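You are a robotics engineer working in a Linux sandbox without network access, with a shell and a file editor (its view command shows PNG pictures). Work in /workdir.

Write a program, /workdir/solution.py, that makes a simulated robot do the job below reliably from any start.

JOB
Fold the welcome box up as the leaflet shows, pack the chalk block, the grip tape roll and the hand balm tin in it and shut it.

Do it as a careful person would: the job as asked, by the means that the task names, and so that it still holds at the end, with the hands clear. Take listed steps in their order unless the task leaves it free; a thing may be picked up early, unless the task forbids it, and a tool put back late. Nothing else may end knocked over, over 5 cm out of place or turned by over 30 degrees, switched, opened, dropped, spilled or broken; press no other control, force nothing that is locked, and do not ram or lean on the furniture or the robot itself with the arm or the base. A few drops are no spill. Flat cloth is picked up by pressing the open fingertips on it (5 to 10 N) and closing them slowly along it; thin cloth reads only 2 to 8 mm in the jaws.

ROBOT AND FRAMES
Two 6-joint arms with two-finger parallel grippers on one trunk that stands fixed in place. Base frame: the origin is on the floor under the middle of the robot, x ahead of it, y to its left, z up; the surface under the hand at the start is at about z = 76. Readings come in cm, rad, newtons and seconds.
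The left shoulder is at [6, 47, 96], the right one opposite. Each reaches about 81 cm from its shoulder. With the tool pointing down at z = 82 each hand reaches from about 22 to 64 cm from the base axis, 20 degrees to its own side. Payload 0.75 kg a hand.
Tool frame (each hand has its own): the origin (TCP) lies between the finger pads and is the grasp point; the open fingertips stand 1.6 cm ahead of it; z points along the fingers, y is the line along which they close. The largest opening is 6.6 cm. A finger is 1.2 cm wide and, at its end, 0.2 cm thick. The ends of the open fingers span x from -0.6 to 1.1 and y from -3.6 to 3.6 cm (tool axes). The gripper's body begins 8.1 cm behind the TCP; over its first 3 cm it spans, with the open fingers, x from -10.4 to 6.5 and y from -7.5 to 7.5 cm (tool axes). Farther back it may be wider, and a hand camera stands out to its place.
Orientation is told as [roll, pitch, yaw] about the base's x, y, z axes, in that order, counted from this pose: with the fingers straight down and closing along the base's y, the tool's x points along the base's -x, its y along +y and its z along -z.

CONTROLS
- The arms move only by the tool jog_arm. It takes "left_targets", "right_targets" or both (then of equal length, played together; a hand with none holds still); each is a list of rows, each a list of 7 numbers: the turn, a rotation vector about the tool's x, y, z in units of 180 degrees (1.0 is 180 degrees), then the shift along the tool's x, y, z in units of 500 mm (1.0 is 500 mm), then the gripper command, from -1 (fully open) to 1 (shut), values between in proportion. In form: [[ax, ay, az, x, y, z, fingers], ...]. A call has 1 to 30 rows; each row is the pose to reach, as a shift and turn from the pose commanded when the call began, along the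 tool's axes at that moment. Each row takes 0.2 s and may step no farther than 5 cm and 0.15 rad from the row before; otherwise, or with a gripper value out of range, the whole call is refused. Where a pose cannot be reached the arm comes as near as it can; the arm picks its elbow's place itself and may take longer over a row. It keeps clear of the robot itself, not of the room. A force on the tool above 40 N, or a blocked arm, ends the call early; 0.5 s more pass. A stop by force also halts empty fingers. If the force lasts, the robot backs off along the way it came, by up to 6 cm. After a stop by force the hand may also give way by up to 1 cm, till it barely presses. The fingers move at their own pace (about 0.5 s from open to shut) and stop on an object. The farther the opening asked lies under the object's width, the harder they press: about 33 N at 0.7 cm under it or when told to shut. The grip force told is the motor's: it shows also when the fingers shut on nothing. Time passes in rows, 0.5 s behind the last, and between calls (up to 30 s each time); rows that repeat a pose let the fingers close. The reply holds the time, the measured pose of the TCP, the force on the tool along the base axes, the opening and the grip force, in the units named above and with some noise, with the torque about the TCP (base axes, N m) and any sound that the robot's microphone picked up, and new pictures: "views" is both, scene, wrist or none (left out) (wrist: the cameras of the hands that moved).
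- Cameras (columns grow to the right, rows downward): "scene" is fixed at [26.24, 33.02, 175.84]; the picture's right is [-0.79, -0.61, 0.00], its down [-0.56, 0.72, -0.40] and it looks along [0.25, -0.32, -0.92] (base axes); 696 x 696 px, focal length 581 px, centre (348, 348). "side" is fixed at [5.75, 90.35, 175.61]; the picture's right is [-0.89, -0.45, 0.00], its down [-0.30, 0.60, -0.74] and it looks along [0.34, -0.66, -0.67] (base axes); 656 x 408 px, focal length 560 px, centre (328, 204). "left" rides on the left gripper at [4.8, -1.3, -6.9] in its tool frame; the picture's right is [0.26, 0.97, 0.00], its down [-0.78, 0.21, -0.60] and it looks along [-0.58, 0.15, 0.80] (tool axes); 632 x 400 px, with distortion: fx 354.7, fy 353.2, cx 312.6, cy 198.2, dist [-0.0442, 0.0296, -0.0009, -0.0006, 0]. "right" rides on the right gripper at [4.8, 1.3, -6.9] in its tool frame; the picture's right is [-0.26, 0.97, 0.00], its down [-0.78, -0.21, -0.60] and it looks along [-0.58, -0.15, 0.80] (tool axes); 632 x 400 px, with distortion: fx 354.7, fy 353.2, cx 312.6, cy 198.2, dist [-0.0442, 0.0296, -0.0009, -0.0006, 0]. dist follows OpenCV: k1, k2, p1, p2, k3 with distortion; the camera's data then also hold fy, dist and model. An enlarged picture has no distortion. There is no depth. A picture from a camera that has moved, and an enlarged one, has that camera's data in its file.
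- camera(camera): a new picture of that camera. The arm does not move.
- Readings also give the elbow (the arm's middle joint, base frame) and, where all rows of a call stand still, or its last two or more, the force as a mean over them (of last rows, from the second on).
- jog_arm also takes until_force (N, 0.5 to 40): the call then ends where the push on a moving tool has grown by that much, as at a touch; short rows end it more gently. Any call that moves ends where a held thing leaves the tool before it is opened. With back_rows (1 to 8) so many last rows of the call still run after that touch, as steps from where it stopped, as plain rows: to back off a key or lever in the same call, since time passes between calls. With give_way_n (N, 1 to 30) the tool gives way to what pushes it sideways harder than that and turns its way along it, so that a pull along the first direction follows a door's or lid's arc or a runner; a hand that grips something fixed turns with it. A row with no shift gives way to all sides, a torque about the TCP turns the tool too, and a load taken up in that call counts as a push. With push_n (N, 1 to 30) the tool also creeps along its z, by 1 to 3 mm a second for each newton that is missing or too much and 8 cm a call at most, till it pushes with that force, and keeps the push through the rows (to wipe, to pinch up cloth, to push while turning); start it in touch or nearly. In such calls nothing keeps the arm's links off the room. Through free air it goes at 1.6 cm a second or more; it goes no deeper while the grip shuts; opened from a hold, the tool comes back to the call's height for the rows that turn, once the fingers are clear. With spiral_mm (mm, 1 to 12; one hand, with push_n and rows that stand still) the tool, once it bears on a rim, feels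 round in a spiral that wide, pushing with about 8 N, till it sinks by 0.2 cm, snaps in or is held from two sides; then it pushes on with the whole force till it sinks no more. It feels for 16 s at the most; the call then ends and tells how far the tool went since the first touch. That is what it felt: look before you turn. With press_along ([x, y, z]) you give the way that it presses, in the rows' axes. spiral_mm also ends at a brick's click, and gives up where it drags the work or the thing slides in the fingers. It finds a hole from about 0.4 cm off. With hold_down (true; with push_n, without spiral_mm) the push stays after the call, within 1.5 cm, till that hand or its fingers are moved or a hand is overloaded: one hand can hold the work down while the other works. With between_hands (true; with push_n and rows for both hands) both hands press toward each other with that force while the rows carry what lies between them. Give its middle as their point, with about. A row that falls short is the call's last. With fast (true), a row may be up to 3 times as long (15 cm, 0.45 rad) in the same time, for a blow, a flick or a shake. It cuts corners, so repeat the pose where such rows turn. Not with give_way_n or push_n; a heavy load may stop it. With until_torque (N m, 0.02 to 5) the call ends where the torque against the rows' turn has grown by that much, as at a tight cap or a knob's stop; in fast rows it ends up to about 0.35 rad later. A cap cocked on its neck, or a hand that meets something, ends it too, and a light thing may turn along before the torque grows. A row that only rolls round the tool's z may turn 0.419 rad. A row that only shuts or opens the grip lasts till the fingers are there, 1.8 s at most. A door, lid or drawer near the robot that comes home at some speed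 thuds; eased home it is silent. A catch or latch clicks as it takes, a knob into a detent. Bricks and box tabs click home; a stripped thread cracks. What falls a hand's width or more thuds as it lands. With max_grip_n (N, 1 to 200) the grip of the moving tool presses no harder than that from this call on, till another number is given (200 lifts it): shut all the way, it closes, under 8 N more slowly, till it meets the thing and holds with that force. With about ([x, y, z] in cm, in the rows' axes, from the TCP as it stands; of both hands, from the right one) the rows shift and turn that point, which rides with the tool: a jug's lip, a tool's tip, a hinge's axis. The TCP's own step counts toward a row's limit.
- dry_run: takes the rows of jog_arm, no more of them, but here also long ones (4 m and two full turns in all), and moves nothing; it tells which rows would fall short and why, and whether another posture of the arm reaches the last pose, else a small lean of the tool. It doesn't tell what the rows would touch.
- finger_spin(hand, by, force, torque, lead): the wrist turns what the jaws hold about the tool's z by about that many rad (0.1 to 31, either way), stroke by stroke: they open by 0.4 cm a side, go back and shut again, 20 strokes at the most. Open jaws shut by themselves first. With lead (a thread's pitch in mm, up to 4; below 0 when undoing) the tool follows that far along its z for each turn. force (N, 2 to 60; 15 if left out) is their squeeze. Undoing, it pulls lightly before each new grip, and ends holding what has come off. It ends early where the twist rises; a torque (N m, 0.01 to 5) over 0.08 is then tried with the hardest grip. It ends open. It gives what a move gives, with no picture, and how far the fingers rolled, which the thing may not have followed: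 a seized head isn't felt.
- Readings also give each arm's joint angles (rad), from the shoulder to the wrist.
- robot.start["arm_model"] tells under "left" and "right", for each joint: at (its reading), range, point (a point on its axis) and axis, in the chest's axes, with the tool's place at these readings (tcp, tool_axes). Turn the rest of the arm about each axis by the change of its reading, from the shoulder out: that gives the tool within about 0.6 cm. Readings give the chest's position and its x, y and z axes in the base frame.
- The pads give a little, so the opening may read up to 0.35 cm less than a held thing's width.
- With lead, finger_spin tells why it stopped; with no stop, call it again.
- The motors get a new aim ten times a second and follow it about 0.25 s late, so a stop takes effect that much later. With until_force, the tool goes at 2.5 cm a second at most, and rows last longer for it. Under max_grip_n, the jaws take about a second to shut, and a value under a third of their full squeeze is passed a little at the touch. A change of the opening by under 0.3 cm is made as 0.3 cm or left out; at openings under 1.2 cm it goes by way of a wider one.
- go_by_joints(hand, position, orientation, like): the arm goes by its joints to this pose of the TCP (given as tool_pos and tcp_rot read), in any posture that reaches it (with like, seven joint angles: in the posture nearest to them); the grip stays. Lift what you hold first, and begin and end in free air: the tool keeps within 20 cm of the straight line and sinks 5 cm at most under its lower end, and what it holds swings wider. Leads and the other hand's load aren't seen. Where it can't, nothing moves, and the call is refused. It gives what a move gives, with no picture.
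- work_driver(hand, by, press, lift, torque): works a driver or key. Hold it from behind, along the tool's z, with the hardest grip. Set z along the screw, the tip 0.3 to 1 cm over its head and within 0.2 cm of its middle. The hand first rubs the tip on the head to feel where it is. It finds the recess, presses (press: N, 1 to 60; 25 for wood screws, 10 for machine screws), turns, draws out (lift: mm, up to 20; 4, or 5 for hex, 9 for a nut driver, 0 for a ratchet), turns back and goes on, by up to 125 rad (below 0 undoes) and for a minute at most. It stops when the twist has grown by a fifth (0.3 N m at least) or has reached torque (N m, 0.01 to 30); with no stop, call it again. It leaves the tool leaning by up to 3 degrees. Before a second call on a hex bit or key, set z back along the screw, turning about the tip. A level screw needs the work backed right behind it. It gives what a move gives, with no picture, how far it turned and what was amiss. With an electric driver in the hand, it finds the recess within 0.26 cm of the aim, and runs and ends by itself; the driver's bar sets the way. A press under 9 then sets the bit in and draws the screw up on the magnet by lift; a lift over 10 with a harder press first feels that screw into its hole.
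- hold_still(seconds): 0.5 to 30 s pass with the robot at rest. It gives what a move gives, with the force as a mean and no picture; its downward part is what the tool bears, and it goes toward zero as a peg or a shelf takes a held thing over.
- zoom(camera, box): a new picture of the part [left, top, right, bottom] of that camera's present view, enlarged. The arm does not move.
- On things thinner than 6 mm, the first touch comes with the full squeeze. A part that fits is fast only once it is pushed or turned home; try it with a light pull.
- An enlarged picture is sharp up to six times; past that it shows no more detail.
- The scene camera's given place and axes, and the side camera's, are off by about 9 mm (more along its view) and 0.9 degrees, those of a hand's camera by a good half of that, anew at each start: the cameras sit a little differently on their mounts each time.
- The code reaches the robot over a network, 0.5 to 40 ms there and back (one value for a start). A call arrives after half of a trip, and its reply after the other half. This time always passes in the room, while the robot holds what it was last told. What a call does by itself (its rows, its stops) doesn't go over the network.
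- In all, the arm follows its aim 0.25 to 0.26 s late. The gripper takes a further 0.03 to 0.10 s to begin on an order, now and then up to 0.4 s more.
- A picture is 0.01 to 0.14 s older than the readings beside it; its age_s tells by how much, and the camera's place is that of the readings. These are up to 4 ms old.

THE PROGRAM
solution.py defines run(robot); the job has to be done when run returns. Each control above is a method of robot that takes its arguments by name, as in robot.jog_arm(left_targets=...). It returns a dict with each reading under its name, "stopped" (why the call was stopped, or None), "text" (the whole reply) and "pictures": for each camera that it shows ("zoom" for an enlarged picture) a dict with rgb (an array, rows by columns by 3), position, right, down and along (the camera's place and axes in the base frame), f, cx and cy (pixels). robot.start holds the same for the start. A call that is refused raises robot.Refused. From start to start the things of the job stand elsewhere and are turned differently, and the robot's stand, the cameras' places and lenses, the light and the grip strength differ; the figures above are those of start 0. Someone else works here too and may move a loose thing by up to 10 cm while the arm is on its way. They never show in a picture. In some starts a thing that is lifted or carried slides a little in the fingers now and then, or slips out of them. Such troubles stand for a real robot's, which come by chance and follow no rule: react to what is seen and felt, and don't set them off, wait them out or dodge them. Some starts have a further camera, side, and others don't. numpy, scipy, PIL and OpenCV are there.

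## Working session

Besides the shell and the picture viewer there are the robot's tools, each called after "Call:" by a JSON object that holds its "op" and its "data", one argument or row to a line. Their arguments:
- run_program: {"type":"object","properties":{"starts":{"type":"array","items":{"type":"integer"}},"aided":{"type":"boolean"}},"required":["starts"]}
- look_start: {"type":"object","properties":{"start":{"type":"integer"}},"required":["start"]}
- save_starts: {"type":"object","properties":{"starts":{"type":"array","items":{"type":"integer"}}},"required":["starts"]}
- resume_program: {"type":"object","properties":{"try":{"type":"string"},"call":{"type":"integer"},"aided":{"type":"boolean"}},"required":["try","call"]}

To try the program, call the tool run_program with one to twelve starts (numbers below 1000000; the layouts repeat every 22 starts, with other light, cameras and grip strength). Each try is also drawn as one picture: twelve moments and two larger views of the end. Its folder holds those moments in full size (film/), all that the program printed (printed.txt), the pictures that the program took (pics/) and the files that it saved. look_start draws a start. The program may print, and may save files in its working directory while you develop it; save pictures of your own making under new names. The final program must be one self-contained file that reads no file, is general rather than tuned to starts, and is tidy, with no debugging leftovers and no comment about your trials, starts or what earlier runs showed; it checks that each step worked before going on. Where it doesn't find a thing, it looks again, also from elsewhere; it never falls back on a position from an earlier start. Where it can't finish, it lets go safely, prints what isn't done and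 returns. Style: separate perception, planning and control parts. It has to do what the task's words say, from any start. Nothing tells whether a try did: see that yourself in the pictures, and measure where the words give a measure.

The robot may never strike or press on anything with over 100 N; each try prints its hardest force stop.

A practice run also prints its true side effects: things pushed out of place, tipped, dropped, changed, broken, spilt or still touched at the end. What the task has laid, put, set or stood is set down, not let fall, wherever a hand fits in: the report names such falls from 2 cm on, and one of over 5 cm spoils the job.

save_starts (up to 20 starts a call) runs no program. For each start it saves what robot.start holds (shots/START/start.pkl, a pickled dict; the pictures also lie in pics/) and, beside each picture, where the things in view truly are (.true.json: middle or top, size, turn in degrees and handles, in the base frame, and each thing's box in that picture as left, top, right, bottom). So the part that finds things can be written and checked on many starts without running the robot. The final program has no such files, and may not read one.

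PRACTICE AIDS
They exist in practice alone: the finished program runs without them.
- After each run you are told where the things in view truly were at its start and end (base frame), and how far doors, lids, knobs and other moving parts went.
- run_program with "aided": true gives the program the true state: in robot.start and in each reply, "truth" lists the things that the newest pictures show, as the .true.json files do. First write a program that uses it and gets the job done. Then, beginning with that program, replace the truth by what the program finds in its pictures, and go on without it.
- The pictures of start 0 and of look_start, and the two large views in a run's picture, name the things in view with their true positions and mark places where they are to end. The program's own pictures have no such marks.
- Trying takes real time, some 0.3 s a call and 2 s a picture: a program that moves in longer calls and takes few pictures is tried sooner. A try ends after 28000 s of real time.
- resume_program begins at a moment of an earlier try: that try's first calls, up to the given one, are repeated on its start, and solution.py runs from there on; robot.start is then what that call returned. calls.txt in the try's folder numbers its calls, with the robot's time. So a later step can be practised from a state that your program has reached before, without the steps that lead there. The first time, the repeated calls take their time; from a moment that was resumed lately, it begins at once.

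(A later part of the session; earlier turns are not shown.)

```bash
cd /workdir && cat c_plan.py
```

```text
# ----------------------------------------------------------------------------------------------
# Planning
# ----------------------------------------------------------------------------------------------

class Step:
    """A pose of the fingertips, with the opening asked for and the force that they are to push with."""

    def __init__(self, tip, axes, opening=None, force=(0.0, 0.0, 0.0)):
        self.tip, self.axes, self.opening, self.force = np.array(tip, float), axes, opening, np.array(force, float)

    def shifted(self, shift, opening=None):
        return Step(self.tip + shift, self.axes, self.opening if opening is None else opening)

    def withdrawn(self, distance, opening=None):
        return self.shifted(-distance * self.axes[:, 2], opening)

    def using(self, opening=None, force=None):
        return Step(self.tip, self.axes, self.opening if opening is None else opening,
                    self.force if force is None else force)


def ease(model, steps):
    """How far the arm stays from its limits (rad) along the steps; below 0 where it can't follow them."""
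    least, q = np.inf, None
    for step in steps:
        q = model.joints(step.tip, step.axes, q)
        least = min(least, model.margin(q))
        if least < 0:
            break
    return least


def steps_in(plan):
    if isinstance(plan, Step):
        return [plan]
    return [step for part in (plan.values() if isinstance(plan, dict) else plan) for step in steps_in(part)]


def easiest(model, choices, steps_of=steps_in, enough=0.3):
    """The first of the choices whose steps leave the arm enough room, or else the one that leaves the most."""
    merits = [min(ease(model, steps_of(choice)), enough) for choice in choices]
    if max(merits, default=-1) < 0:
        raise Trouble('the %s arm cannot reach' % model.hand)
    return choices[int(np.argmax(merits))]


def view_from(model, target, twist, distance, lean=0.0, roll=0.0, lowest=TABLE + 9):
    """A pose from which the hand's camera sees the target past its fingers; twist 0 looks away from the shoulder."""
    outward = unit((target - model.shoulder) * [1, 1, 0])
    axes = about(UP, atan2d(outward[1], outward[0]) + twist) @ about([1, 0, 0], roll) @ about([0, 1, 0], lean) @ DOWN
    sight = axes @ model.mount[1] @ unit([0.0, -0.15, 1.0])
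    tip = target - distance * sight + axes @ (TIP - model.mount[0])
    if tip[0] < 26:
        return None
    tip = np.maximum(tip, [30, -np.inf, max(lowest, TABLE + 9)])
    for _ in range(40):
        if ease(model, [Step(tip, axes)]) > 0.1:
            return Step(tip, axes, OPEN)
        tip = tip - unit((tip - model.shoulder) * [1, 1, 0])
    return None


def slide_route(clutter, box, goal, shoulder):
    """Places of the box on a way to about the goal, on which it keeps off the clutter as well as it can."""
    def apart(point):
        return np.square(TableMap.PLACES - point[:2]).sum(2)

    yaws = box.yaw + wrap(goal.yaw - box.yaw) * np.clip(np.linspace(-0.2, 1.1, 16), 0, 1)
    costs, too_far = [1e4 * apart(box.origin)], 20 * np.maximum(np.sqrt(apart(shoulder)) - 53, 0) ** 2
    for yaw in yaws:
        shape = cv2.blur(TableMap.stamp(box.moved(0, 0, yaw)).astype('f4'), (7, 7))
        reached = costs[-1]
        for axis in (0, 1):
            reached = np.min([np.roll(reached, step, axis) + 0.5 * step ** 2 for step in range(-8, 9)], 0)
        costs.append(reached + too_far + 0.5 * cv2.filter2D(clutter, -1, shape, borderType=cv2.BORDER_REPLICATE))
    route, pull = [goal], 40.0
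    for cost, yaw in zip(costs[::-1], yaws[::-1]):
        cell = np.unravel_index((cost + pull * apart(route[-1].origin)).argmin(), cost.shape)
        route.append(box.moved(*TableMap.PLACES[cell], yaw))
        pull = 0.5 / TableMap.CELL ** 2
    return route[:0:-1]


class Jaws:
    """Poses of jaws that close across a crease; the hand faces either way along it and may lean that way."""

    def __init__(self, box, name, facing, lean=0.0, along=0.0):
        pivot, self.axis, self.out = box.crease(name)
        self.pivot, self.rise = pivot + along * self.axis, np.cross(self.axis, self.out)
        self.name, self.facing, self.lean = name, facing, lean

    def towards(self, angle):
        """The way that the flap points when it is bent by this angle."""
        return self.out * cosd(angle) + self.rise * sind(angle)

    def middle(self, out, up, angle, opening, force=(0, 0, 0)):
        """The jaws, parallel to a flap at this angle, with the middle between the tips here."""
        tip = self.pivot + out * self.out + up * self.rise + 0.57 * abs(sind(self.lean)) * self.towards(angle)
        axes = axes_from(-self.towards(angle), self.facing * self.axis) @ about([0, 1, 0], self.lean)
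        return Step(tip, axes, opening, force)

    def inner(self, out, up, angle, gap, opening=None, force=(0, 0, 0)):
        """The same with the inner fingertip here and the outer one a gap away."""
        step = self.middle(out, up, angle, gap if opening is None else opening, force)
        step.tip += gap / 2 * self.towards(angle - 90)
        return step


LEVEL = 90 - atan2d(CARD, OPEN)
STEEPEST = 43.0
LIGHT, FIRM, HARD = 11.0, 15.0, 22.0


class Flap:
    """A flap seen along its crease."""

    def __init__(self, name, width):
        self.name, self.width = name, width

    def point(self, angle, radius=None, outside=0.0):
        """How far out from the crease and up a point of the flap is: its edge, unless a radius is given."""
        along = heading(angle)[:2]
        return (self.width if radius is None else radius) * along + outside * np.array([along[1], -along[0]])


SHAPES = {name: Flap(name, width) for name, width in (
    ('left side', 4.31), ('right side', 4.31), ('left wing', 3.51), ('right wing', 3.51), ('flap', 3.46), ('top', 4.75),
    ('front', 4.46), ('lid', 13.33))}


def firmness(jaws, shoulder, pinching):
    """How hard the inner tip presses (N): less where the arm stretches out in the stroke, since its friction then
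    adds to the force at which the robot stops, and more for a pinch in which the arm draws in."""
    drawing_in = jaws.out @ unit((jaws.pivot - shoulder) * [1, 1, 0])
    return float(np.interp(drawing_in, (-0.5, 0.5, 0.9), (LIGHT, FIRM, HARD if pinching else FIRM)))


def pinch(jaws, flap, start, overhang=0.0, firm=FIRM, dip=0.0):
    """The jaws squeeze a flat flap between its edge and the card behind the crease, and roll over the inner tip;
    the outer tip may dip by some degrees. Returns the steps down to the card, and those of the stroke by the flap's angle."""
    out, deep = flap.point(start)
    behind, low, level = OPEN - 0.15 - out - overhang, CARD / 2, LEVEL - dip
    push, inner, stroke = -firm * (UP + 0.25 * jaws.out), -behind - 0.45, {}
    for angle in np.arange(start, 58, 3.0):
        out, up = flap.point(angle) + (behind, 0)
        gap = math.sqrt(out ** 2 + up ** 2 - deep ** 2)
        roll = atan2d(up, out) - atan2d(deep, gap)
        stroke[angle] = jaws.inner(inner - 0.01 * (angle - start), low + 0.2 * sind(roll), level + 0.3 + roll, gap, force=push)
    return [jaws.inner(inner + 0.8, low + 1.5, level - 1.5, OPEN), jaws.inner(inner + 0.7, low + 0.2, level - 1.5, OPEN),
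            jaws.inner(inner, low + 0.17, level - 1.5, OPEN), jaws.inner(inner, low, level - 0.5, OPEN, force=push / 2),
            jaws.inner(inner, low, level, OPEN, force=push)], stroke


def sweep(jaws, flap, start, top, firm=FIRM):
    """The inner tip stays on the card behind the crease while the outer finger bends a raised flap on.
    Returns the steps down to the card, and the steps of the stroke by the flap's angle."""
    def face(angle, radius=None):
        return flap.point(angle, radius, CARD / 2) - (0, CARD / 2)

    def rolled(angle, deep):
        """The roll at which the outer tip reaches so far past the flap's edge."""
        out, up = face(angle) + (anchor, 0)
        on_edge = atan2d(up, out) - math.degrees(math.asin(min(deep / math.hypot(out, up), 1)))
        if on_edge + 90 < angle or math.hypot(out, up) < deep:
            return atan2d(up - deep * sind(angle), out - deep * cosd(angle))
        return on_edge

    out, up = face(start)
    deep, stroke = min(0.62 * flap.width, up), {}
    anchor = min(math.sqrt((OPEN - 0.45) ** 2 + deep ** 2 - up ** 2) - out, flap.width + 0.3)
    for angle in np.linspace(start, min(top, 146), math.ceil((min(top, 146) - start) / 4) + 1):
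        out, up = face(angle) + (anchor, 0)
        rolling = rolled(angle, deep)
        roll = min(max(rolling, min(angle - 68, rolled(angle, 0.42 * flap.width))), STEEPEST)
        gap = room = out * cosd(roll) + up * sind(roll)
        if roll + 90 < angle:
            gap = (out * sind(angle) - up * cosd(angle)) / sind(angle - roll)
        if gap < 1.3 or room < 0.25 or (rolling > STEEPEST and angle - roll < 62):
            break
        wedged = np.clip((70 - angle + roll) / 30, 0, 1)
        press = firm * (0.8 + 0.2 * wedged)
        stroke[angle] = jaws.inner(-anchor, CARD / 2 + 0.2 * sind(roll), 90 + roll, gap, gap - 0.5 * wedged, -press * UP)
        if len(stroke) == 1:
            down = jaws.inner(-anchor, CARD / 2, 90 + roll, OPEN, force=-press * UP)
        reached, outer = angle, gap * heading(roll)[:2] - (anchor, 0)
    if 137 < reached < top - 2:
        radius = min((outer - face(reached, 0)) @ heading(reached)[:2], flap.width - 0.8)
        for angle in np.linspace(reached, top, math.ceil((top - reached) / 3) + 1)[1:]:
            share = min((angle - reached) / 15, 1)
            inner = np.array([-anchor - share * (flap.width + 1.2 - anchor), 0.1 + 0.6 * share])
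            across = face(angle, radius) - inner
            stroke[angle] = jaws.inner(inner[0], inner[1] + CARD / 2, 90 + atan2d(across[1], across[0]), norm(across),
                                       force=-min(20 / radius, firm) * UP)
    return [down.withdrawn(5.5), down.shifted(0.3 * UP), down], stroke


def stances(box, names, leans=(0, -12, 12, -24, 24)):
    return [Jaws(box, name, facing, lean) for lean in leans for name in names for facing in (1, -1)]


def sweeping(jaws):
    return sweep(jaws, SHAPES[jaws.name], 26, 138)[1].values()


def easiest_stance(model, box, names, pinching=False):
    """The jaws for one of these flaps. For a pinch they lean little, or the outer tip would meet the edge with a corner only."""
    if pinching:
        return easiest(model, stances(box, names, (0, 8, -8, 12, -12)),
                       lambda jaws: pinch(jaws, SHAPES[jaws.name], 0)[1].values(), 0.12)
    return easiest(model, stances(box, names), sweeping)


def holding_up(jaws, start):
    """The inner tip stays on the base, leaning back out of the inner wall's way, while the outer finger stands the
    front wall up. Returns the steps down to the card, and those of the stroke."""
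    def corner(angle):
        return SHAPES['front'].point(angle, None, CARD / 2) - (0, CARD / 2)

    anchor, steps = OPEN - 0.3 - corner(start)[0], []
    for angle, roll in np.linspace((start, 0), (86, 40), 12):
        gap = (corner(angle) + (anchor, 0)) @ heading(roll)[:2]
        steps.append(jaws.inner(-anchor, CARD / 2 + 0.2 * sind(roll), 90 + roll, gap, gap - 0.3 * (roll < 20), -LIGHT * UP))
    down = jaws.inner(-anchor, CARD / 2 + 0.1, 92, OPEN)
    return [down.shifted(5.5 * UP), down.shifted(0.3 * UP), down.using(force=-LIGHT * UP)], steps


def from_the_front(box, tilt, lean):
    """The right hand's axes when it points into the box over the front wall, closing along that wall."""
    return box.axes @ about([1, 0, 0], tilt) @ about([0, 1, 0], -lean) @ about(UP, 90) @ DOWN


def prodding(point, push, axes, force=0.0):
    """The shut fingertips touch a point of a surface, with whichever corner leads in the way of the push."""
    return Step(point - push * (np.abs(push @ axes)[:2] @ (0.58, 0.2)), axes, 0, force * push)


def rolled_wall(box, angle, front=90):
    """The box with its front wall upright and the inner wall turned so far over."""
    return box.bent({'front': front, 'top': min(angle, 90), 'inner': max(angle - 90, 0)})


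def pressing_over(box, tilt, lean):
    """Shut fingertips press the inner wall down near its edge: level, which lets the ears slip back under it, and
    on over them."""
    axes, steps = from_the_front(box, tilt, lean), []
    for angle, force in ((62, 0), (80, 1), (94, 1.5), (84, 0), (94, 1.5), (84, 0), (94, 1.5), (107, 4)):
        wall = rolled_wall(box, angle, 85)
        steps.append(prodding(wall.on('inner', -5.0, -15.75, 0), wall.placing('inner')[0][:, 2], axes, force))
    return steps


def squeezing(box, jaws):
    """The inner fingertip takes the inner wall on down while the outer finger closes in on the front wall.
    Returns the steps down to the wall, and those of the stroke."""
    steps = []
    for angle, place, clear, force in ((110, 15.35, 0.5, 0), (118, 15.35, 0.3, 2), (127, 15.35, 0.2, 3), (136, 15.35, 0.15, 3),
                                       (145, 15.5, 0.1, 3), (147, 16.2, 0.1, 3)):
        tip = rolled_wall(box, angle, 88).on('inner', 0, -place, 0) - jaws.pivot
        steps.append(jaws.inner(tip @ jaws.out, tip[2], 90, 0.25 + clear - tip @ jaws.out, force=-force * UP))
    steps.append(jaws.inner(tip @ jaws.out, 0.25, 90, steps[-1].opening))
    wide = steps[0].shifted(0.65 * jaws.out, steps[0].opening + 1.3)
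    return [wide.shifted(4 * UP), wide.shifted(0.2 * UP), steps[0].shifted(0.2 * UP)], steps


def dragging(route, shoulder):
    """Shut fingertips press on the base and draw the blank along the route. Returns the steps down, and those along."""
    axes = about(UP, atan2d(*(route[0].origin - shoulder)[1::-1])) @ about([0, 1, 0], -20) @ DOWN
    along = [prodding(box.at(0, 0, CARD), -UP, axes, LIGHT) for box in route]
    return [along[0].shifted(3 * UP), along[0].shifted(0.3 * UP)], along


def towing(route, name, facing):
    """The jaws shut on an upright wall and take the box along the route."""
    held = [Jaws(box, name, facing).middle(0, 1.2, 90, 0) for box in route]
    out = SHAPES[name].point(route[0].angles[name])[0]
    around = Jaws(route[0], name, facing).middle(out / 2, 1.4, 90, min(out + 2.4, 5.4))
    return [around.shifted(5 * UP), around], held


def ear_sweep(box, name, facing, start, top):
    """One tip stays on the base beside the side wall while the other finger carries an ear round towards it.
    Returns the steps down to the card, and the steps of the stroke by the ear's angle."""
    pivot, axis, out = box.crease(name)
    hinge = pivot + 1.9 * axis * np.sign(axis[2])
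    inward = unit(np.cross(axis, out) * [1, 1, 0])
    anchor, lean, half_width = np.array([-4.2, 2.1]), 6.0, 1.2

    def pose(finger, force):
        way = unit(finger - anchor)
        across, gap = way[0] * out + way[1] * inward, norm(finger - anchor) + 4.1 * sind(lean)
        closing = across * cosd(lean) + UP * sind(lean)
        tip = (hinge + anchor[0] * out + anchor[1] * inward) * [1, 1, 0] + (TABLE + CARD) * UP + gap / 2 * closing
        return Step(tip, axes_from(across * sind(lean) - UP * cosd(lean), facing * np.cross(UP, across)), gap, force)

    def finger_at(angle, clear):
        along, normal = np.array([cosd(angle), sind(angle)]), np.array([sind(angle), -cosd(angle)])
        for radius in np.arange(3.4, 0.5, -0.05):
            finger = radius * along
            for _ in range(3):
                finger = radius * along + (CARD / 2 + clear + half_width * abs(unit(finger - anchor) @ along)) * normal
            if norm(finger - anchor) < OPEN - 0.45:
                break
        return finger

    down = pose(finger_at(start, 0.6), (0, 0, 0))
    stroke = {angle: pose(finger_at(angle, 0), -LIGHT * UP) for angle in np.linspace(start, top, math.ceil((top - start) / 5) + 1)}
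    stroke = {angle: step for angle, step in stroke.items() if step.opening > 1.3}
    return [down.withdrawn(5.5), down.shifted(0.3 * UP), down.using(force=-LIGHT * UP)], stroke


def pinning(box, tilt, inward=0.0):
    """Both fingertips press on the top of the front wall, one further in than the other, so that one at least is on it.
    Returns the steps above the wall, on it, and pressing."""
    axes = about(UP, -20) @ from_the_front(box, tilt, 0)
    on = Step(box.at(4.5, -6.85 + inward, 4.4) - 0.58 * axes[:, 0], axes, 1.7)
    return [on.shifted(0.7 * UP), on, on.using(force=-12 * UP)]


def lifting(box, facing, lean):
    """The jaws shut on the tuck flap and carry it up and forward: the back wall stands up, then the lid's crease is
    bent. Returns the steps to the flap, those up to the upright wall, and those on to where it is let go."""
    def holding(back, lid, opening=0):
        angle = box.angles['flap'] - 0.14 * max(back + lid - box.closure, 0)
        jaws = Jaws(box.bent({'back': back, 'lid': lid}), 'flap', facing, facing * lean, -4.0)
        return jaws.middle(*SHAPES['flap'].point(angle, 1.0), angle, opening)

    def path(*corners):
        return [holding(*angles) for a, b in zip(corners, corners[1:]) for angles in np.linspace(a, b, 9)]

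    start = box.angles['back'], box.angles['lid']
    around, upright = holding(*start, 2.2), (108 - max(start[1], 18), max(start[1], 18))
    return [around.withdrawn(5), around], path(start, upright), path(upright, (42, 65), (48, 32))


def cupping(box, facing, lean):
    """One tip wipes the lid over and down while the other comes to stand behind the back wall.
    Returns the steps to the lid, and those of the stroke."""
    jaws, gap, behind = Jaws(box, 'back', facing, facing * lean), 6.2, np.array([0.25, 2.95])

    def face(back, lid, radius):
        return 4.31 * heading(back)[:2] + SHAPES['lid'].point(back + lid, radius, CARD / 2)

    back, lid = box.angles['back'], box.angles['lid']
    near = jaws.inner(*face(back, lid, 4.3) + 0.8 * heading(back + lid - 90)[:2], min(back + lid - 30, 48), gap)
    stroke = [jaws.inner(*face(90, 30, 3.9), 50, gap), jaws.inner(*face(90, 46, 4.4), 52, gap, force=-1.5 * UP)]
    for lid, force in ((62, 2.5), (66, 2.9), (71, 3.2), (77, 3.5), (82, 4.5), (85, 3.5)):
        tip = min((face(90, lid, radius) for radius in np.arange(4, 7, 0.05)), key=lambda at: abs(norm(at - behind) - gap))
        stroke.append(jaws.inner(*tip, atan2d(*((behind - tip) * (1, -1))), gap, force=-force * UP))
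    return [near.withdrawn(5), near], stroke


def lowered(box, lag):
    """The box with its lid as far down as the third step of the cupping holds it, if the fingertips lag by so much,
    unless it stands lower by itself."""
    outer = -box.bent({'back': 90, 'lid': 62}).placing('lid')[0][:, 2]
    return box.bent({'back': 90, 'lid': max(62 - math.degrees(lag @ outer / 5.5), box.closure - 90)})


def touching(box, tilt, y, z, force=0.0, downward=False):
    """Both fingertips, side by side and pointing in over the front wall, push inwards or downwards at this place."""
    axes = from_the_front(box, tilt, 0)
    corner, way = (-0.58, -UP) if downward else (0.58, box.axes[:, 1])
    return Step(box.at(0, y, z) + corner * axes[:, 0], axes, 4.0, force * way)


def tucking(box, tilt, lever):
    """The fingertips push the tuck flap in, about a lever's length from its crease; go down with it behind the front
    wall; and press the lid home. Returns the steps of these three."""
    _, y, z = (box.crease('flap')[0] - box.origin) @ box.axes
    out = y - lever - 0.15
    tuck = [(out, 14, 0), (out, max(z - 1.0, 5.5), 0), (out + 0.5, np.clip(z - 1.7, 5.5, 8.5), 1.5)]
    guide = [(min(deep, y + 0.55), max(min(crease, z) - lever, 5.2), force)
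             for deep, crease, force in ((-4.9, 9.25, 4), (-5.0, 8.4, 3), (-5.15, 7.6, 3), (-5.2, 0, 3))]
    tuck.append(guide.pop(0))
    press = (-4.6, 8.5, 0, True), (-4.6, 6.2, 0, True), (-4.6, 4.6, 1.5, True)
    return [[touching(box, tilt, *point) for point in part] for part in (tuck, guide, press)]


def gripping(place, facing, tilt):
    """The jaws, closing level and tilted to point that way, round a good whose underside is at this place."""
    axes = about(UP, facing) @ about([0, 1, 0], -tilt) @ DOWN
    return Step(place + 0.75 * UP + 0.6 * sind(tilt) * heading(facing), axes, 0)


def carrying(start, place, facing, height, grip_facing, tilt, opening):
    """The steps from which a good is looked at, at which it is taken, to which it is carried, and at which it is laid."""
    held, laid = gripping(start, grip_facing, tilt), gripping(place, facing, tilt)
    return (held.withdrawn(8, opening).shifted(3 * held.axes[:, 0]), held, laid.shifted((TABLE + height - place[2]) * UP),
            laid.using(force=-2 * UP))


def toppling(good, facing, tilt):
    """Shut fingertips push a good over that stands on its rim, so that it comes to lie with its top up."""
    way, axes = -heading(good.yaw), gripping(good.place, facing, tilt).axes
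    start, end = (prodding(good.place + along * way + 3.7 * UP, way, axes) for along in (-2.9, 1.6))
    return [start.shifted(3 * UP), start, end, end.withdrawn(7)]


def room_at(points, goods, box):
    """How far each point on the table is from the nearest of the goods and from the box's walls."""
    local = np.abs((points - box.origin[:2]) @ box.axes[:2, :2]) - (8.65, 6.9)
    room = np.where(local.max(-1) < 0, -local.max(-1), np.linalg.norm(np.maximum(local, 0), axis=-1)) - 0.4
    for good in goods:
        room = np.minimum(room, np.linalg.norm(points - good.place[:2], axis=-1) - (2.9 if good.name == CHALK else 2.35))
    return room


def grasps(model, good, others, box, tilts):
    """The ways to take a good, each a facing, a tilt and an opening; those that leave the fingers room come first."""
    boxed = over_box(box, good)
    outward, most = (box.yaw, 45) if boxed else (atan2d(*(good.place - model.shoulder)[1::-1]), 135)
    if good.name == CHALK:
        sides = sorted(((wrap(good.yaw + 90 * k - outward), 4.0 + k % 2) for k in range(4)),
                       key=lambda side: abs(side[0]) + 30 * side[1])
    else:
        sides = [(twist, 4.7) for twist in (0, 30, -30, 60, -60, 90, -90)]
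    ways = []
    for facing, width in [(outward + twist, width) for twist, width in sides if abs(twist) <= most]:
        opening = min(width + (1.4 if boxed else 2.5), OPEN)
        fingers = good.place[:2] + np.outer((-1, 1), heading(facing + 90)[:2]) * (opening / 2 + 0.5)
        ways += [(min(room_at(fingers, others, box).min(), 1.0), (facing, tilt, opening)) for tilt in tilts]
    return [way for room, way in ways if room > max(ways)[0] - 0.3]


def over_box(box, good):
    return bool((np.abs((good.place - box.origin) @ box.axes)[:2] < (8.65, 7.16)).all())


def packed(box, good):
    """Whether a good lies flat, and so far inside the box that the lid's wings and flap pass it."""
    return not good.on_rim and bool((np.abs((good.corners - box.at(0, 0.7)) @ box.axes)[:, :2].max(0) < (7.6, 5.6)).all())


def slot_for(box, name, others):
    """The place on the box's floor nearest to the good's own at which it keeps clear of the others."""
    own = {CHALK: (0.0, 2.9), ROLL: (4.6, -1.3), TIN: (-4.6, -1.3)}[name]
    spots = np.array([(x, y) for x in np.linspace(-4.6, 4.6, 47) for y in np.arange(-1.3, 3.2, 0.2) if y < 1.2 or abs(x) < 1.3])
    places = np.array([box.at(x, y, CARD) for x, y in spots])
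    cost = np.linalg.norm(spots - own, axis=1)
    for good in others:
        outline = cv2.convexHull(good.corners[:, :2].astype('f4'))
        cost += [20 * max(3.15 + cv2.pointPolygonTest(outline, place[:2].tolist(), True), 0) ** 2 for place in places]
    return places[cost.argmin()]


def handover_place(clutter, box, taken, shoulders):
    """A bare spot of the table, away from the box and from these goods, that both arms reach."""
    places = TableMap.PLACES
    far = np.max([np.linalg.norm(places - shoulder[:2], axis=2) for shoulder in shoulders], 0)
    behind = (places - box.origin[:2]) @ box.axes[:2, 1] > -7
    cost = (far + 40 * cv2.filter2D(clutter, -1, ring(0, 5)) + 5 * np.maximum(6.5 - room_at(places, taken, box), 0)
            + 5 * np.maximum(33 - places[..., 0], 0) + 50 * behind)
    return np.append(places[np.unravel_index(cost.argmin(), cost.shape)], TABLE)
```

```bash
cd /workdir && cat b_see.py
```

```text
# ----------------------------------------------------------------------------------------------
# Perception
# ----------------------------------------------------------------------------------------------

BLUE = 0.16


def sample(image, pixels, outside=0):
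    return cv2.remap(image, pixels[..., 0].astype('f4'), pixels[..., 1].astype('f4'), cv2.INTER_LINEAR,
                     borderMode=cv2.BORDER_CONSTANT, borderValue=outside)


def fill(mask, corners):
    cv2.fillPoly(mask, [np.round(np.asarray(corners) * 16).astype(np.int32)], 1, shift=4)
    return mask


class View:
    """A picture freed of distortion, with its blueness: blue less red, as it is and as a share of the two."""

    def __init__(self, picture):
        self.focal = np.array([picture['f'], picture.get('fy', picture['f'])])
        self.centre = np.array([picture['cx'], picture['cy']])
        self.given = picture_pose(picture)
        lens = np.vstack([np.c_[np.diag(self.focal), self.centre], [0, 0, 1]]), np.array(picture.get('dist', [0.0] * 5))
        self.rgb = cv2.undistort(picture['rgb'], *lens)
        self.hidden = (cv2.undistort(np.full(self.rgb.shape[:2], 255, np.uint8), *lens) < 250).astype(np.uint8)
        smooth = cv2.GaussianBlur(self.rgb.astype('f4'), (0, 0), 0.7)
        self.excess = smooth[..., 2] - smooth[..., 0]
        self.blue = self.excess / (smooth[..., 2] + smooth[..., 0] + 12)
        rows, columns = np.indices(self.hidden.shape)
        self.rays = np.dstack([(np.dstack([columns, rows]) - self.centre) / self.focal, np.ones(rows.shape)])

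    def project(self, pose, points):
        local = (points - pose[0]) @ pose[1]
        return local[..., :2] / np.maximum(local[..., 2:], 0.1) * self.focal + self.centre

    def hide_fingers(self, pose, tool, opening):
        mask = np.zeros_like(self.hidden)
        corners = [(-0.35, 0, 1.65), (0.9, 0, 1.65), (-0.35, 0.25, 1.65), (0.9, 0.25, 1.65),
                   (-1.6, 0, -5.8), (2.2, 0, -5.8), (-1.6, 3.2, -5.8), (2.2, 3.2, -5.8)]
        for side in (-1, 1):
            points = np.array([(x, side * (opening / 2 + y), z) for x, y, z in corners]) @ tool[1].T + tool[0]
            fill(mask, cv2.convexHull(self.project(pose, points).astype('f4')))
        self.hidden |= cv2.dilate(mask, np.ones((9, 9), np.uint8))


def borders(name):
    """A panel's borders: the two ends, the way out of the panel, and whether the card is cut there."""
    outline = np.array(PANELS[name][3], float)
    creases = [PANELS[flap][1:3] for flap in FLAPS if name in (flap, PANELS[flap][0])]
    for a, b in zip(outline, np.roll(outline, -1, 0)):
        middle, way = (a + b) / 2, unit([b[1] - a[1], a[0] - b[0]])
        way = -way if within(outline, middle[None] + 0.02 * way)[0] else way
        yield a, b, way, not any(abs(way @ out) > 0.99 and abs((middle - at) @ out) < 0.1 for at, out in creases)


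def facets(name):
    """A panel's surfaces: corners, normal, and whether it is printed blue."""
    outline = PANELS[name][3]
    faces = [([(x, y, z) for x, y in outline], (0, 0, up), True) for z, up in ((0, -1), (CARD, 1))]
    faces += [([(*a, 0), (*b, 0), (*b, CARD), (*a, CARD)], (*way, 0), not cut) for a, b, way, cut in borders(name)]
    return [(np.array(corners, float), np.array(normal, float), printed) for corners, normal, printed in faces]


def border_points(name, step=0.4):
    """Rows of x, y, the way out of the panel, and whether the card is cut there."""
    rows = []
    for a, b, way, cut in borders(name):
        count = int((norm(b - a) - 0.4) / step) + 1 if norm(b - a) > 0.6 else 0
        rows += [(*((a + b) / 2 + unit(b - a) * step * (i - (count - 1) / 2)), *way, cut) for i in range(count)]
    return np.array(rows)


FACETS = {name: facets(name) for name in PANELS}
BORDER_POINTS = {name: border_points(name) for name in PANELS}


def in_front(corners, nearest=1.0):
    """The part of a polygon, given in a camera's frame, that lies before the camera."""
    kept = []
    for a, b in zip(corners, np.roll(corners, -1, 0)):
        if a[2] >= nearest:
            kept.append(a)
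        if (a[2] >= nearest) != (b[2] >= nearest):
            kept.append(a + (b - a) * (nearest - a[2]) / (b[2] - a[2]))
    return np.array(kept)


def paint(view, pose, box, names, canvas=None):
    """Draws panels over a canvas that holds, for each pixel, one over its depth and whether it is blue."""
    nearness, blue = [layer.copy() for layer in canvas] if canvas else np.zeros((2, *view.hidden.shape), 'f4')
    size = np.array(view.hidden.shape[::-1])
    for name in names:
        axes, shift = box.placing(name)
        axes, shift = pose[1].T @ axes, (shift - pose[0]) @ pose[1]
        for corners, normal, printed in FACETS[name]:
            corners, normal = corners @ axes.T + shift, axes @ normal
            offset = corners[0] @ normal
            corners = in_front(corners) if corners[:, 2].min() < 1 else corners
            if offset > -1e-3 or len(corners) < 3:
                continue
            pixels = corners[:, :2] / corners[:, 2:] * view.focal + view.centre
            low, high = np.clip([pixels.min(0), pixels.max(0) + 2], 0, size).astype(int)
            if (high > low).all():
                part = slice(low[1], high[1]), slice(low[0], high[0])
                near = np.clip(view.rays[part] @ normal / offset, 1 / corners[:, 2].max(), 1 / corners[:, 2].min())
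                drawn = (fill(np.zeros(near.shape, np.uint8), pixels - low) > 0) & (near > nearness[part])
                nearness[part][drawn], blue[part][drawn] = near[drawn], printed
    return nearness, blue


class Outline:
    """The points of the box's borders at which a camera should see blue end."""

    def __init__(self, view, pose, box, names):
        owners, flat, ways, senses = [], [], [], []
        for name in names:
            points, way, cut = np.split(BORDER_POINTS[name], [2, 4], 1)
            axes, shift = box.placing(name)
            eye = (pose[0] - shift) @ axes
            cut, end_shows, near = cut[:, 0] > 0, ((eye[:2] - points) * way).sum(1) > 0, CARD * (eye[2] > CARD / 2)
            for chosen, level, sense in ((cut | ~end_shows, near, 1), (~cut & end_shows, CARD - near, 1),
                                         (cut & end_shows, CARD - near, -1)):
                owners += [name] * chosen.sum()
                senses += [sense * (1 if near else -1)] * chosen.sum()
                flat.append(np.c_[points[chosen], np.full(chosen.sum(), level)])
                ways.append(np.c_[way[chosen], np.zeros(chosen.sum())])
        self.names, self.flat = np.array(owners), np.vstack(flat)
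        self.alongs = np.cross(np.vstack(ways), UP) * np.array(senses)[:, None]
        points, pixels, normals = self.drawn(view, pose, box)
        nearness, blue = paint(view, pose, box, PANELS)
        track = pixels[:, None] + np.array([-3.5, -1.8, 1.6, 2.4])[:, None] * normals[:, None]
        blue, depth = sample(blue, track), (points - pose[0]) @ pose[1][:, 2]
        keep = ((blue[:, :2] > 0.6).all(1) & (blue[:, 2:] < 0.4).all(1) & (depth > 3)
                & (sample(nearness, pixels[:, None])[:, 0] * (depth - 0.6) < 1))
        self.names, self.flat, self.alongs = self.names[keep], self.flat[keep], self.alongs[keep]

    def drawn(self, view, pose, box):
        """The points, their pixels and the ways in the picture in which the blue ends."""
        points, alongs = np.zeros_like(self.flat), np.zeros_like(self.flat)
        for name in set(self.names):
            mine, (axes, shift) = self.names == name, box.placing(name)
            points[mine], alongs[mine] = self.flat[mine] @ axes.T + shift, self.alongs[mine] @ axes.T
        pixels = view.project(pose, points)
        along = view.project(pose, points + 0.02 * alongs) - pixels
        return points, pixels, np.c_[along[:, 1], -along[:, 0]] / (np.linalg.norm(along, axis=1, keepdims=True) + 1e-9)


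def blue_ends(view, pixels, normals, radii):
    """How far along its normal from each pixel the blue ends, and whether it does within the radius."""
    steps = np.arange(-math.ceil(radii.max()) - 3, math.ceil(radii.max()) + 3.1, 0.5)
    track = pixels[:, None] + steps[None, :, None] * normals[:, None]
    excess, share, blocked = sample(view.excess, track), sample(view.blue, track), sample(view.hidden, track, 1) > 0
    fall, places = excess[:, 4:-8] - excess[:, 8:-4], steps[6:-6]
    likely = ((share[:, :-12] > BLUE) & (share[:, 10:-2] < 0.08) & ~blocked[:, :-12] & ~blocked[:, 12:]
              & (np.abs(places) <= radii[:, None]) & (fall > 3))
    strength = fall / np.maximum(excess[:, :-12] - excess[:, 10:-2], 6)
    score = likely * np.minimum(strength, 1) * np.exp(-(places / radii[:, None]) ** 2)
    rows, best = np.arange(len(pixels))[:, None], score.argmax(1)[:, None]
    near = np.clip(best + np.arange(-5, 6), 0, len(places) - 1)
    weights = np.maximum(fall[rows, near] - 0.5 * fall[rows, near].max(1, keepdims=True), 0) + 1e-6
    return (places[near] * weights).sum(1) / weights.sum(1), score.max(1) > 0


def likeliest_bend(view, pose, box, choices):
    """Of several settings of the same creases, the one whose drawing is most like the picture."""
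    moving = carried_by(choices[0])
    evidence = np.clip((view.blue - 0.08) / 0.1, -1, 1) * (1 - view.hidden)
    rest = paint(view, pose, box, [name for name in PANELS if name not in moving])
    return max(choices, key=lambda angles: (paint(view, pose, box.bent(angles), moving, rest)[1] * evidence).sum())


class TableMap:
    """A picture laid onto the table top as a grid."""

    CELL, CORNER, SHAPE = 0.5, np.array([10.0, -45.0]), (170, 250)
    PLACES = np.stack(np.indices(SHAPE), -1) * CELL + CORNER

    def __init__(self, view, pose, height=TABLE):
        self.eye = pose[0]
        pixels = view.project(pose, np.dstack([self.PLACES, np.full(self.SHAPE, height)]))
        self.rgb, self.seen = sample(view.rgb, pixels).astype('f4'), sample(view.hidden, pixels, 1) == 0
        self.blue = sample(view.blue, pixels) * self.seen

    @classmethod
    def stamp(cls, box, eye=None):
        """The cells round a box's origin that it covers, from above or as seen from an eye."""
        shape = np.zeros((131, 131), np.uint8)
        for name, (_, _, _, outline) in PANELS.items():
            corners = np.array([box.on(name, x, y) for x, y in outline])
            if eye is not None:
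                corners = eye + (corners - eye) * (eye[2] - TABLE) / np.maximum(eye[2] - corners[:, 2:], 2)
            fill(shape, ((corners - box.origin)[:, :2] / cls.CELL + 65)[:, ::-1])
        return shape

    def clutter(self, box):
        """From 0 to 1, how unlike the table round the box each cell looks."""
        tint = cv2.GaussianBlur(np.log(self.rgb + 8), (0, 0), 1)
        tint = np.dstack([tint[..., 0] - tint[..., 1], tint[..., 2] - tint[..., 1], 0.08 * tint[..., 1]])
        away = np.linalg.norm(self.PLACES - box.origin[:2], axis=2)
        card = cv2.dilate(((self.blue > BLUE) & (away < 33)).astype(np.uint8), np.ones((7, 7), np.uint8)) > 0
        unlike = np.linalg.norm(tint - np.median(tint[self.seen & ~card & (away < 22)], 0), axis=2)
        return np.where(self.seen, np.clip(unlike / 0.04 - 1, 0, 1) * ~card, 0.2).astype('f4')

    def find(self, box, turns, spread=np.inf):
        """The box, turned by one of these angles and shifted by about so much, that best explains the blue."""
        evidence = (self.blue > BLUE).astype('f4') - (self.blue < -0.06)
        strayed = 10 * (np.linalg.norm(self.PLACES - box.origin[:2], axis=2) / spread) ** 2
        best = -np.inf, box
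        for yaw in box.yaw + np.asarray(turns):
            shape = self.stamp(box.moved(*box.origin[:2], yaw), self.eye)
            rim = cv2.dilate(shape, np.ones((7, 7), np.uint8)) - shape
            score = cv2.filter2D(evidence, -1, shape.astype('f4') - rim, borderType=cv2.BORDER_CONSTANT) - strayed
            cell = np.unravel_index(score.argmax(), score.shape)
            if score[cell] > best[0]:
                best = score[cell], box.moved(*self.PLACES[cell], yaw)
        return best[1]


def ramp(values, low, high):
    return np.clip((values - low) / (high - low), 0, 1).astype('f4')


def ring(inner, outer):
    """Weights that take the mean of the table's cells between two radii."""
    away = np.hypot(*(np.indices((25, 25)) - 12)) * TableMap.CELL
    cells = ((away >= inner) & (away <= outer)).astype('f4')
    return cells / cells.sum()


class GoodsFinder:
    """Finds the goods in a picture by their colours, which it measures against the wood of the table, and by their edges."""

    RIMS = {CHALK: ((1, 0), (1, 1)), ROLL: ((1, 0), (1, 1), (0.55, 1)), TIN: ((0.96, 0), (1, 0.55), (0.97, 1), (0.84, 1))}

    def __init__(self, view, pose):
        self.view, self.pose = view, pose
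        self.cells = view.project(pose, np.dstack([TableMap.PLACES, np.full(TableMap.SHAPE, TABLE + 3)]))
        smooth = cv2.GaussianBlur(view.rgb.astype('f4'), (0, 0), 0.8)
        logs, self.tones = np.log(smooth + 6), np.log(smooth + 25)
        tint = np.dstack([logs[..., 0] - logs[..., 1], logs[..., 1] - logs[..., 2], logs[..., 1]])
        table = sample(tint, self.cells)[np.linalg.norm(TableMap.PLACES - (42, 0), axis=2) < 28]
        wood = table[(table[:, 0] > 0.02) & (table[:, 0] < 0.3) & (table[:, 1] > 0.12) & (table[:, 2] > 4.4)]
        usual = np.percentile(wood, 30, axis=0) if len(wood) > 30 else (0.11, 0.23, 5.0)
        red, yellow, light = np.moveaxis(tint - usual, 2, 0)
        self.shown = 1 - view.hidden.astype('f4')
        crimson = ramp(red - 0.8 * yellow, 0.15, 0.3) * ramp(red, 0.08, 0.16) * self.shown
        other = self.shown - crimson
        grey = ramp(yellow, -0.05, -0.12) * ramp(view.blue, BLUE + 0.02, BLUE - 0.06) * other
        black = ramp(light + np.clip(4 * yellow + 0.5, 0, 0.4), -0.5, -0.8) * ramp(view.blue, BLUE + 0.1, BLUE) * other
        self.marks = {CHALK: grey * (1 - black) / 0.6, ROLL: black / 0.8, TIN: crimson / 0.7}
        self.bodies = {CHALK: grey, ROLL: black, TIN: np.maximum(crimson, 0.6 * grey * (1 - black))}

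    def spots(self, name, near, spread, barred):
        """Where the good's colours stand out from what is round them, the likeliest first, but not at the barred places."""
        marks = sample(self.marks[name], self.cells)
        score = np.minimum(cv2.filter2D(marks, -1, ring(0, 2.1)), 1.1) - 2 * cv2.filter2D(marks, -1, ring(4.2, 5.7))
        score -= 0.3 * (np.linalg.norm(TableMap.PLACES - near[:2], axis=2) / spread) ** 4
        peaks = (score > 0.25) & (score == cv2.dilate(score, np.ones((11, 11), np.uint8)))
        for place in barred:
            peaks &= np.linalg.norm(TableMap.PLACES - place[:2], axis=2) > 2.8
        return TableMap.PLACES[peaks][np.argsort(-score[peaks])[:3]]

    def silhouette(self, corners, grown=0.0):
        corners = corners + grown / 2.3 * (corners - corners.mean(0)) * (1, 1, 0)
        return cv2.convexHull(self.view.project(self.pose, corners).astype('f4'))[:, 0]

    def under(self, hull, image):
        """The sum of an image's values under a silhouette."""
        low, high = np.clip([hull.min(0), hull.max(0) + 2], 0, image.shape[::-1]).astype(int)
        part = image[low[1]:high[1], low[0]:high[0]]
        return part[fill(np.zeros(part.shape, np.uint8), hull - low) > 0].sum() if part.size else 0.0

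    def fitted(self, good, evidence):
        """How much evidence the good and its top cover once it is shifted and turned for the most, and that good."""
        def covered(corners):
            foot, top = corners.reshape(2, -1, 3)
            upper = np.r_[top, (foot + top) / 2] if good.on_rim else top
            return sum(self.under(self.silhouette(part), evidence) for part in (corners, upper))

        best = covered(good.corners)
        ways = [(x, y, 0) for x in (-1, 0, 1) for y in (-1, 0, 1) if x or y] + [(0, 0, 20), (0, 0, -20)] * (not good.round)
        for step in (0.5, 0.5, 0.5, 0.25, 0.25, 0.12, 0.12, 0.06):
            for x, y, yaw in step * np.array(ways):
                other = good.moved((x, y, 0), yaw)
                merit = covered(other.corners)
                if merit > best:
                    best, good = merit, other
        return best, good

    def rims(self, good):
        """Points on those of the good's rims that the camera sees, and their normals in the picture."""
        foot, top = good.corners.reshape(2, -1, 3)
        facing = (self.pose[0] - top[0]) @ (top[0] - foot[0]) > 0
        shares = (0.5,) if len(foot) > 4 else np.linspace(0.1, 0.9, 6)
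        points, alongs = [], []
        for size, level in self.RIMS[good.name]:
            loop = foot.mean(0) + size * (foot - foot.mean(0)) + level * (top - foot)
            for a, b in zip(loop, np.roll(loop, -1, 0)):
                if level == facing or ((a + b) / 2 - loop.mean(0)) @ (self.pose[0] - a) > 0:
                    points += [a + share * (b - a) for share in shares]
                    alongs += [np.subtract(*self.view.project(self.pose, np.array([a, b])))] * len(shares)
        return np.array(points), np.array([unit([y, -x]) for x, y in alongs])

    def sharpened(self, good):
        """How sharp the picture's edges are under the good's rims once it is shifted and turned for the most, and that good."""
        shifts = np.c_[(np.indices((51, 51)).reshape(2, -1).T - 25) * 0.08, np.zeros(51 * 51)]
        best = -np.inf, good
        for yaw in (0,) if good.round else np.arange(-15, 16, 2.5):
            points, normals = self.rims(good.moved(0, yaw))
            pixels = self.view.project(self.pose, points + shifts[:, None])
            steps = np.linalg.norm(sample(self.tones, pixels + 1.3 * normals) - sample(self.tones, pixels - 1.3 * normals), axis=2)
            merits = (steps / (steps + 0.4) * sample(self.shown, pixels)).mean(1) - 0.02 * np.square(shifts).sum(1)
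            if merits.max() > best[0]:
                best = merits.max(), good.moved(shifts[merits.argmax()], yaw)
        return best

    def plausible(self, good):
        """Whether the good's silhouette is in view, filled by its colours, and not part of a larger patch of them."""
        body, hull, wider = self.bodies[good.name], self.silhouette(good.corners), self.silhouette(good.corners, 1.2)
        size, rim = cv2.contourArea(hull), cv2.contourArea(wider) - cv2.contourArea(hull)
        return (self.under(hull, self.shown) > 0.75 * size and self.under(hull, body) > 0.35 * size
                and self.under(wider, body) - self.under(hull, body) < 0.3 * rim)

    def find(self, name, near, spread, barred=(), fallen=False):
        """The good, sought within about the spread of a place and standing at its level, or None. A round one that has
        fallen may stand on its rim."""
        stances = [(range(0, 180, 45) if name == CHALK else (0,), False)] + [(range(0, 360, 45), True)] * (fallen and name != CHALK)
        for spot in self.spots(name, near, spread, barred):
            sight, found = np.append(spot, TABLE + 3) - self.pose[0], []
            middle = self.pose[0] + sight * (near[2] + 1.8 - self.pose[0][2]) / sight[2]
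            for yaws, on_rim in stances:
                fits = [self.fitted(Good(name, *middle[:2], near[2], yaw, on_rim), 2 * self.bodies[name] - self.shown) for yaw in yaws]
                sharpness, good = self.sharpened(max(fits, key=lambda fit: fit[0])[1])
                found += [(sharpness, good)] * bool(sharpness > 0.33 and self.plausible(good))
            if found:
                return max(found, key=lambda fit: fit[0])[1]
        return None


class Tracker:
    """One estimate, with its covariance, of the cameras' and the arms' errors and of the box."""

    PARTS = {'left': slice(0, 18), 'right': slice(18, 36), 'scene': slice(36, 42)}
    POSE, ANGLES, SIZE = slice(42, 45), slice(45, 45 + len(FLAPS)), 45 + len(FLAPS)

    def __init__(self, models, box):
        self.models = models
        joints, mount = [0.03, 0.02, 0.02, 0.06, 0.04, 0.04], [0.45] * 3 + [0.007] * 3
        spread = (joints + [0.01, 0.01, 0.3, 0.005, 0.005, 1e-4] + mount + joints + [0.5, 0.5, 0.3, 0.005, 0.005, 0.01]
                  + mount + [0.9] * 3 + [0.015] * 3 + [2.0, 2.0, 4.0] + [0.05] * len(FLAPS))
        self.state, self.cover = self.holding(np.zeros(self.SIZE), box), np.diag(np.square(spread))
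        self.support, self.strayed, self.loose, self.locked = {}, 0.0, [], ()

    @property
    def box(self):
        return self.box_of(self.state)

    def box_of(self, state):
        return Box(*state[self.POSE], dict(zip(FLAPS, state[self.ANGLES])))

    def holding(self, state, box):
        return np.r_[state[:self.POSE.start], box.origin[:2], box.yaw, [box.angles[name] for name in FLAPS]]

    def doubt(self, name):
        i = self.ANGLES.start + FLAPS.index(name)
        return math.sqrt(self.cover[i, i])

    def expect(self, box, shift=0.0, loose=(), stirred=0.0):
        """The box should now be like this, give or take a shift and a little at each crease. Each loose entry
        names creases that bend together, and the least and the most that they may stand at."""
        self.state, self.strayed = self.holding(self.state, box), math.hypot(self.strayed, shift)
        self.loose += [entry for entry in loose if entry not in self.loose]
        unknown = [name for names, _, _ in loose for name in names]
        more = [10 if name in unknown else 0 if name in self.locked else stirred if box.angles[name] > 3 else stirred / 5
                for name in FLAPS]
        self.cover += np.diag(np.square([0.0] * self.POSE.start + [shift, shift, 3 * shift] + more))

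    def lock(self, angles):
        """These creases are held fast from now on."""
        self.state, self.locked = self.holding(self.state, self.box.bent(angles)), tuple(angles)
        self.loose = [entry for entry in self.loose if entry[0][0] not in angles]
        for name in angles:
            i = self.ANGLES.start + FLAPS.index(name)
            self.cover[i], self.cover[:, i], self.cover[i, i] = 0, 0, 0.5 ** 2

    def view_of(self, camera, picture, reply=None):
        """A picture, ready for use, with the joints at which a hand's camera took it."""
        view = View(picture)
        view.camera, view.joints = camera, None
        if camera in self.models:
            view.joints = self.models[camera].picture_joints(picture, reply)
            view.hide_fingers(self.pose_of(view), self.models[camera].tool(view.joints), reply[camera + '_grip_width'])
        return view

    def pose_of(self, view, state=None):
        """Where the camera truly stood; a longer state ends with a wobble of this one picture."""
        state = self.state if state is None else state
        error = state[self.PARTS[view.camera]]
        if view.joints is None:
            place, axes = view.given[0] + error[:3], turn(error[3:]) @ view.given[1]
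        else:
            place, axes = self.models[view.camera].camera(view.joints, error)
        wobble = state[self.SIZE:] if len(state) > self.SIZE else np.zeros(6)
        return place + wobble[:3], turn(wobble[3:]) @ axes

    def slopes(self, view, state, names, points, normals):
        """How far each point moves along its normal in the picture for a change of each part of the state."""
        box, pose = self.box_of(state), self.pose_of(view, state)
        local = (points - pose[0]) @ pose[1]
        depth = np.maximum(local[:, 2:], 0.1)
        pull = np.c_[normals, -(normals * local[:, :2]).sum(1, keepdims=True) / depth] * view.focal[0] / depth
        pull = pull @ pose[1].T
        by_camera = -np.c_[pull, np.cross(points - pose[0], pull)]
        slopes = np.zeros((len(points), self.SIZE + 6))
        slopes[:, self.SIZE:] = by_camera
        for i in range(self.PARTS[view.camera].start, self.PARTS[view.camera].stop):
            place, axes = self.pose_of(view, state + 1e-4 * (np.arange(len(state)) == i))
            small = axes @ pose[1].T
            slopes[:, i] = by_camera @ np.r_[place - pose[0], small[2, 1], small[0, 2], small[1, 0]] / 1e-4
        slopes[:, self.POSE] = np.c_[pull[:, :2], np.radians(np.cross(points - box.origin, pull)[:, 2])]
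        for i, flap in enumerate(FLAPS, self.ANGLES.start):
            carried = np.isin(names, carried_by([flap]))
            pivot, axis, _ = box.crease(flap)
            slopes[carried, i] = np.radians(np.cross(points[carried] - pivot, pull[carried]) @ axis)
        return slopes

    def fit(self, view, guess, names, radii):
        """Draws the estimate, from a guess, onto these panels' borders, seeking them within ever fewer pixels."""
        prior, state = np.r_[guess[:self.SIZE], np.zeros(6)], np.r_[guess, np.zeros(6)][:self.SIZE + 6]
        prior[:self.POSE.start] = self.state[:self.POSE.start]
        cover = np.diag(np.r_[np.zeros(self.SIZE), [0.03 ** 2] * 3, [0.0015 ** 2] * 3])
        cover[:self.SIZE, :self.SIZE] = self.cover
        known = np.linalg.inv(cover)
        for i, widest in enumerate(radii):
            pose, box = self.pose_of(view, state), self.box_of(state)
            if i % 2 == 0:
                outline = Outline(view, pose, box, names)
            if not len(outline.names):
                return state, self.cover, {}
            points, pixels, normals = outline.drawn(view, pose, box)
            slopes = self.slopes(view, state, outline.names, points, normals)
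            radius = np.minimum(3 + 3 * np.sqrt(((slopes @ cover) * slopes).sum(1)), widest)
            offsets, found = blue_ends(view, pixels, normals, radius)
            scale, change = np.maximum(radius / 5, 0.7), np.zeros(len(state))
            for _ in range(5):
                weights = found / (4 * (scale ** 2 + (offsets - slopes @ change) ** 2))
                system = known + slopes.T @ (slopes * weights[:, None])
                change = np.linalg.solve(system, slopes.T @ (weights * offsets) - known @ (state - prior))
            state = state + change
        shown = (sample(view.hidden, np.stack([pixels - 4 * normals, pixels + 4 * normals], 1), 1) == 0).all(1)
        met = shown & found & (np.abs(offsets - slopes @ change) < 1.5)
        self.drawing = pixels, shown, met
        return state, np.linalg.inv(system)[:self.SIZE, :self.SIZE], {
            name: np.array([met[outline.names == name].sum(), shown[outline.names == name].sum()]) for name in PANELS}

    def observe(self, view):
        """Takes a picture in if the estimate can be made to explain it, and tells whether. Loose creases that it
        doesn't show stay loose."""
        guess, radii = self.state, (45, 32, 22, 14, 9, 6, 4, 3)
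        if self.strayed > 0.7:
            turns = np.arange(-1, 1.01, 0.1) * 9 * self.strayed
            guess = self.holding(guess, TableMap(view, self.pose_of(view)).find(self.box, turns, self.strayed))
        if self.loose:
            moving = carried_by([name for names, _, _ in self.loose for name in names])
            guess, radii = self.fit(view, guess, [name for name in PANELS if name not in moving], radii)[0], radii[4:]
            ranges = [np.arange(least, most + 1, 2.5 * len(self.loose) / len(names)) for names, least, most in self.loose]
            choices = [{name: angle for (names, _, _), angle in zip(self.loose, angles) for name in names}
                       for angles in itertools.product(*ranges)]
            box = self.box_of(guess)
            guess[:self.SIZE] = self.holding(guess, box.bent(likeliest_bend(view, self.pose_of(view, guess), box, choices)))
        state, cover, self.support = self.fit(view, guess, list(PANELS), radii)
        if not self.borne_out(PANELS, 30) or not all(self.borne_out(carried_by(names), 0) for names, _, _ in self.loose):
            return False
        self.loose = [entry for entry in self.loose if not self.borne_out(carried_by(entry[0]), 6)]
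        self.state, self.cover, self.strayed = state[:self.SIZE], cover, 0.0
        self.expect(self.box, loose=self.loose)
        for hand, model in self.models.items():
            model.error = self.state[self.PARTS[hand]].copy()
        return True

    def borne_out(self, names, least):
        """Whether the last picture showed these panels' borders where the estimate has them."""
        met, shown = sum((self.support.get(name, 0) for name in names), np.zeros(2))
        return met >= max(least, 0.55 * shown)
```

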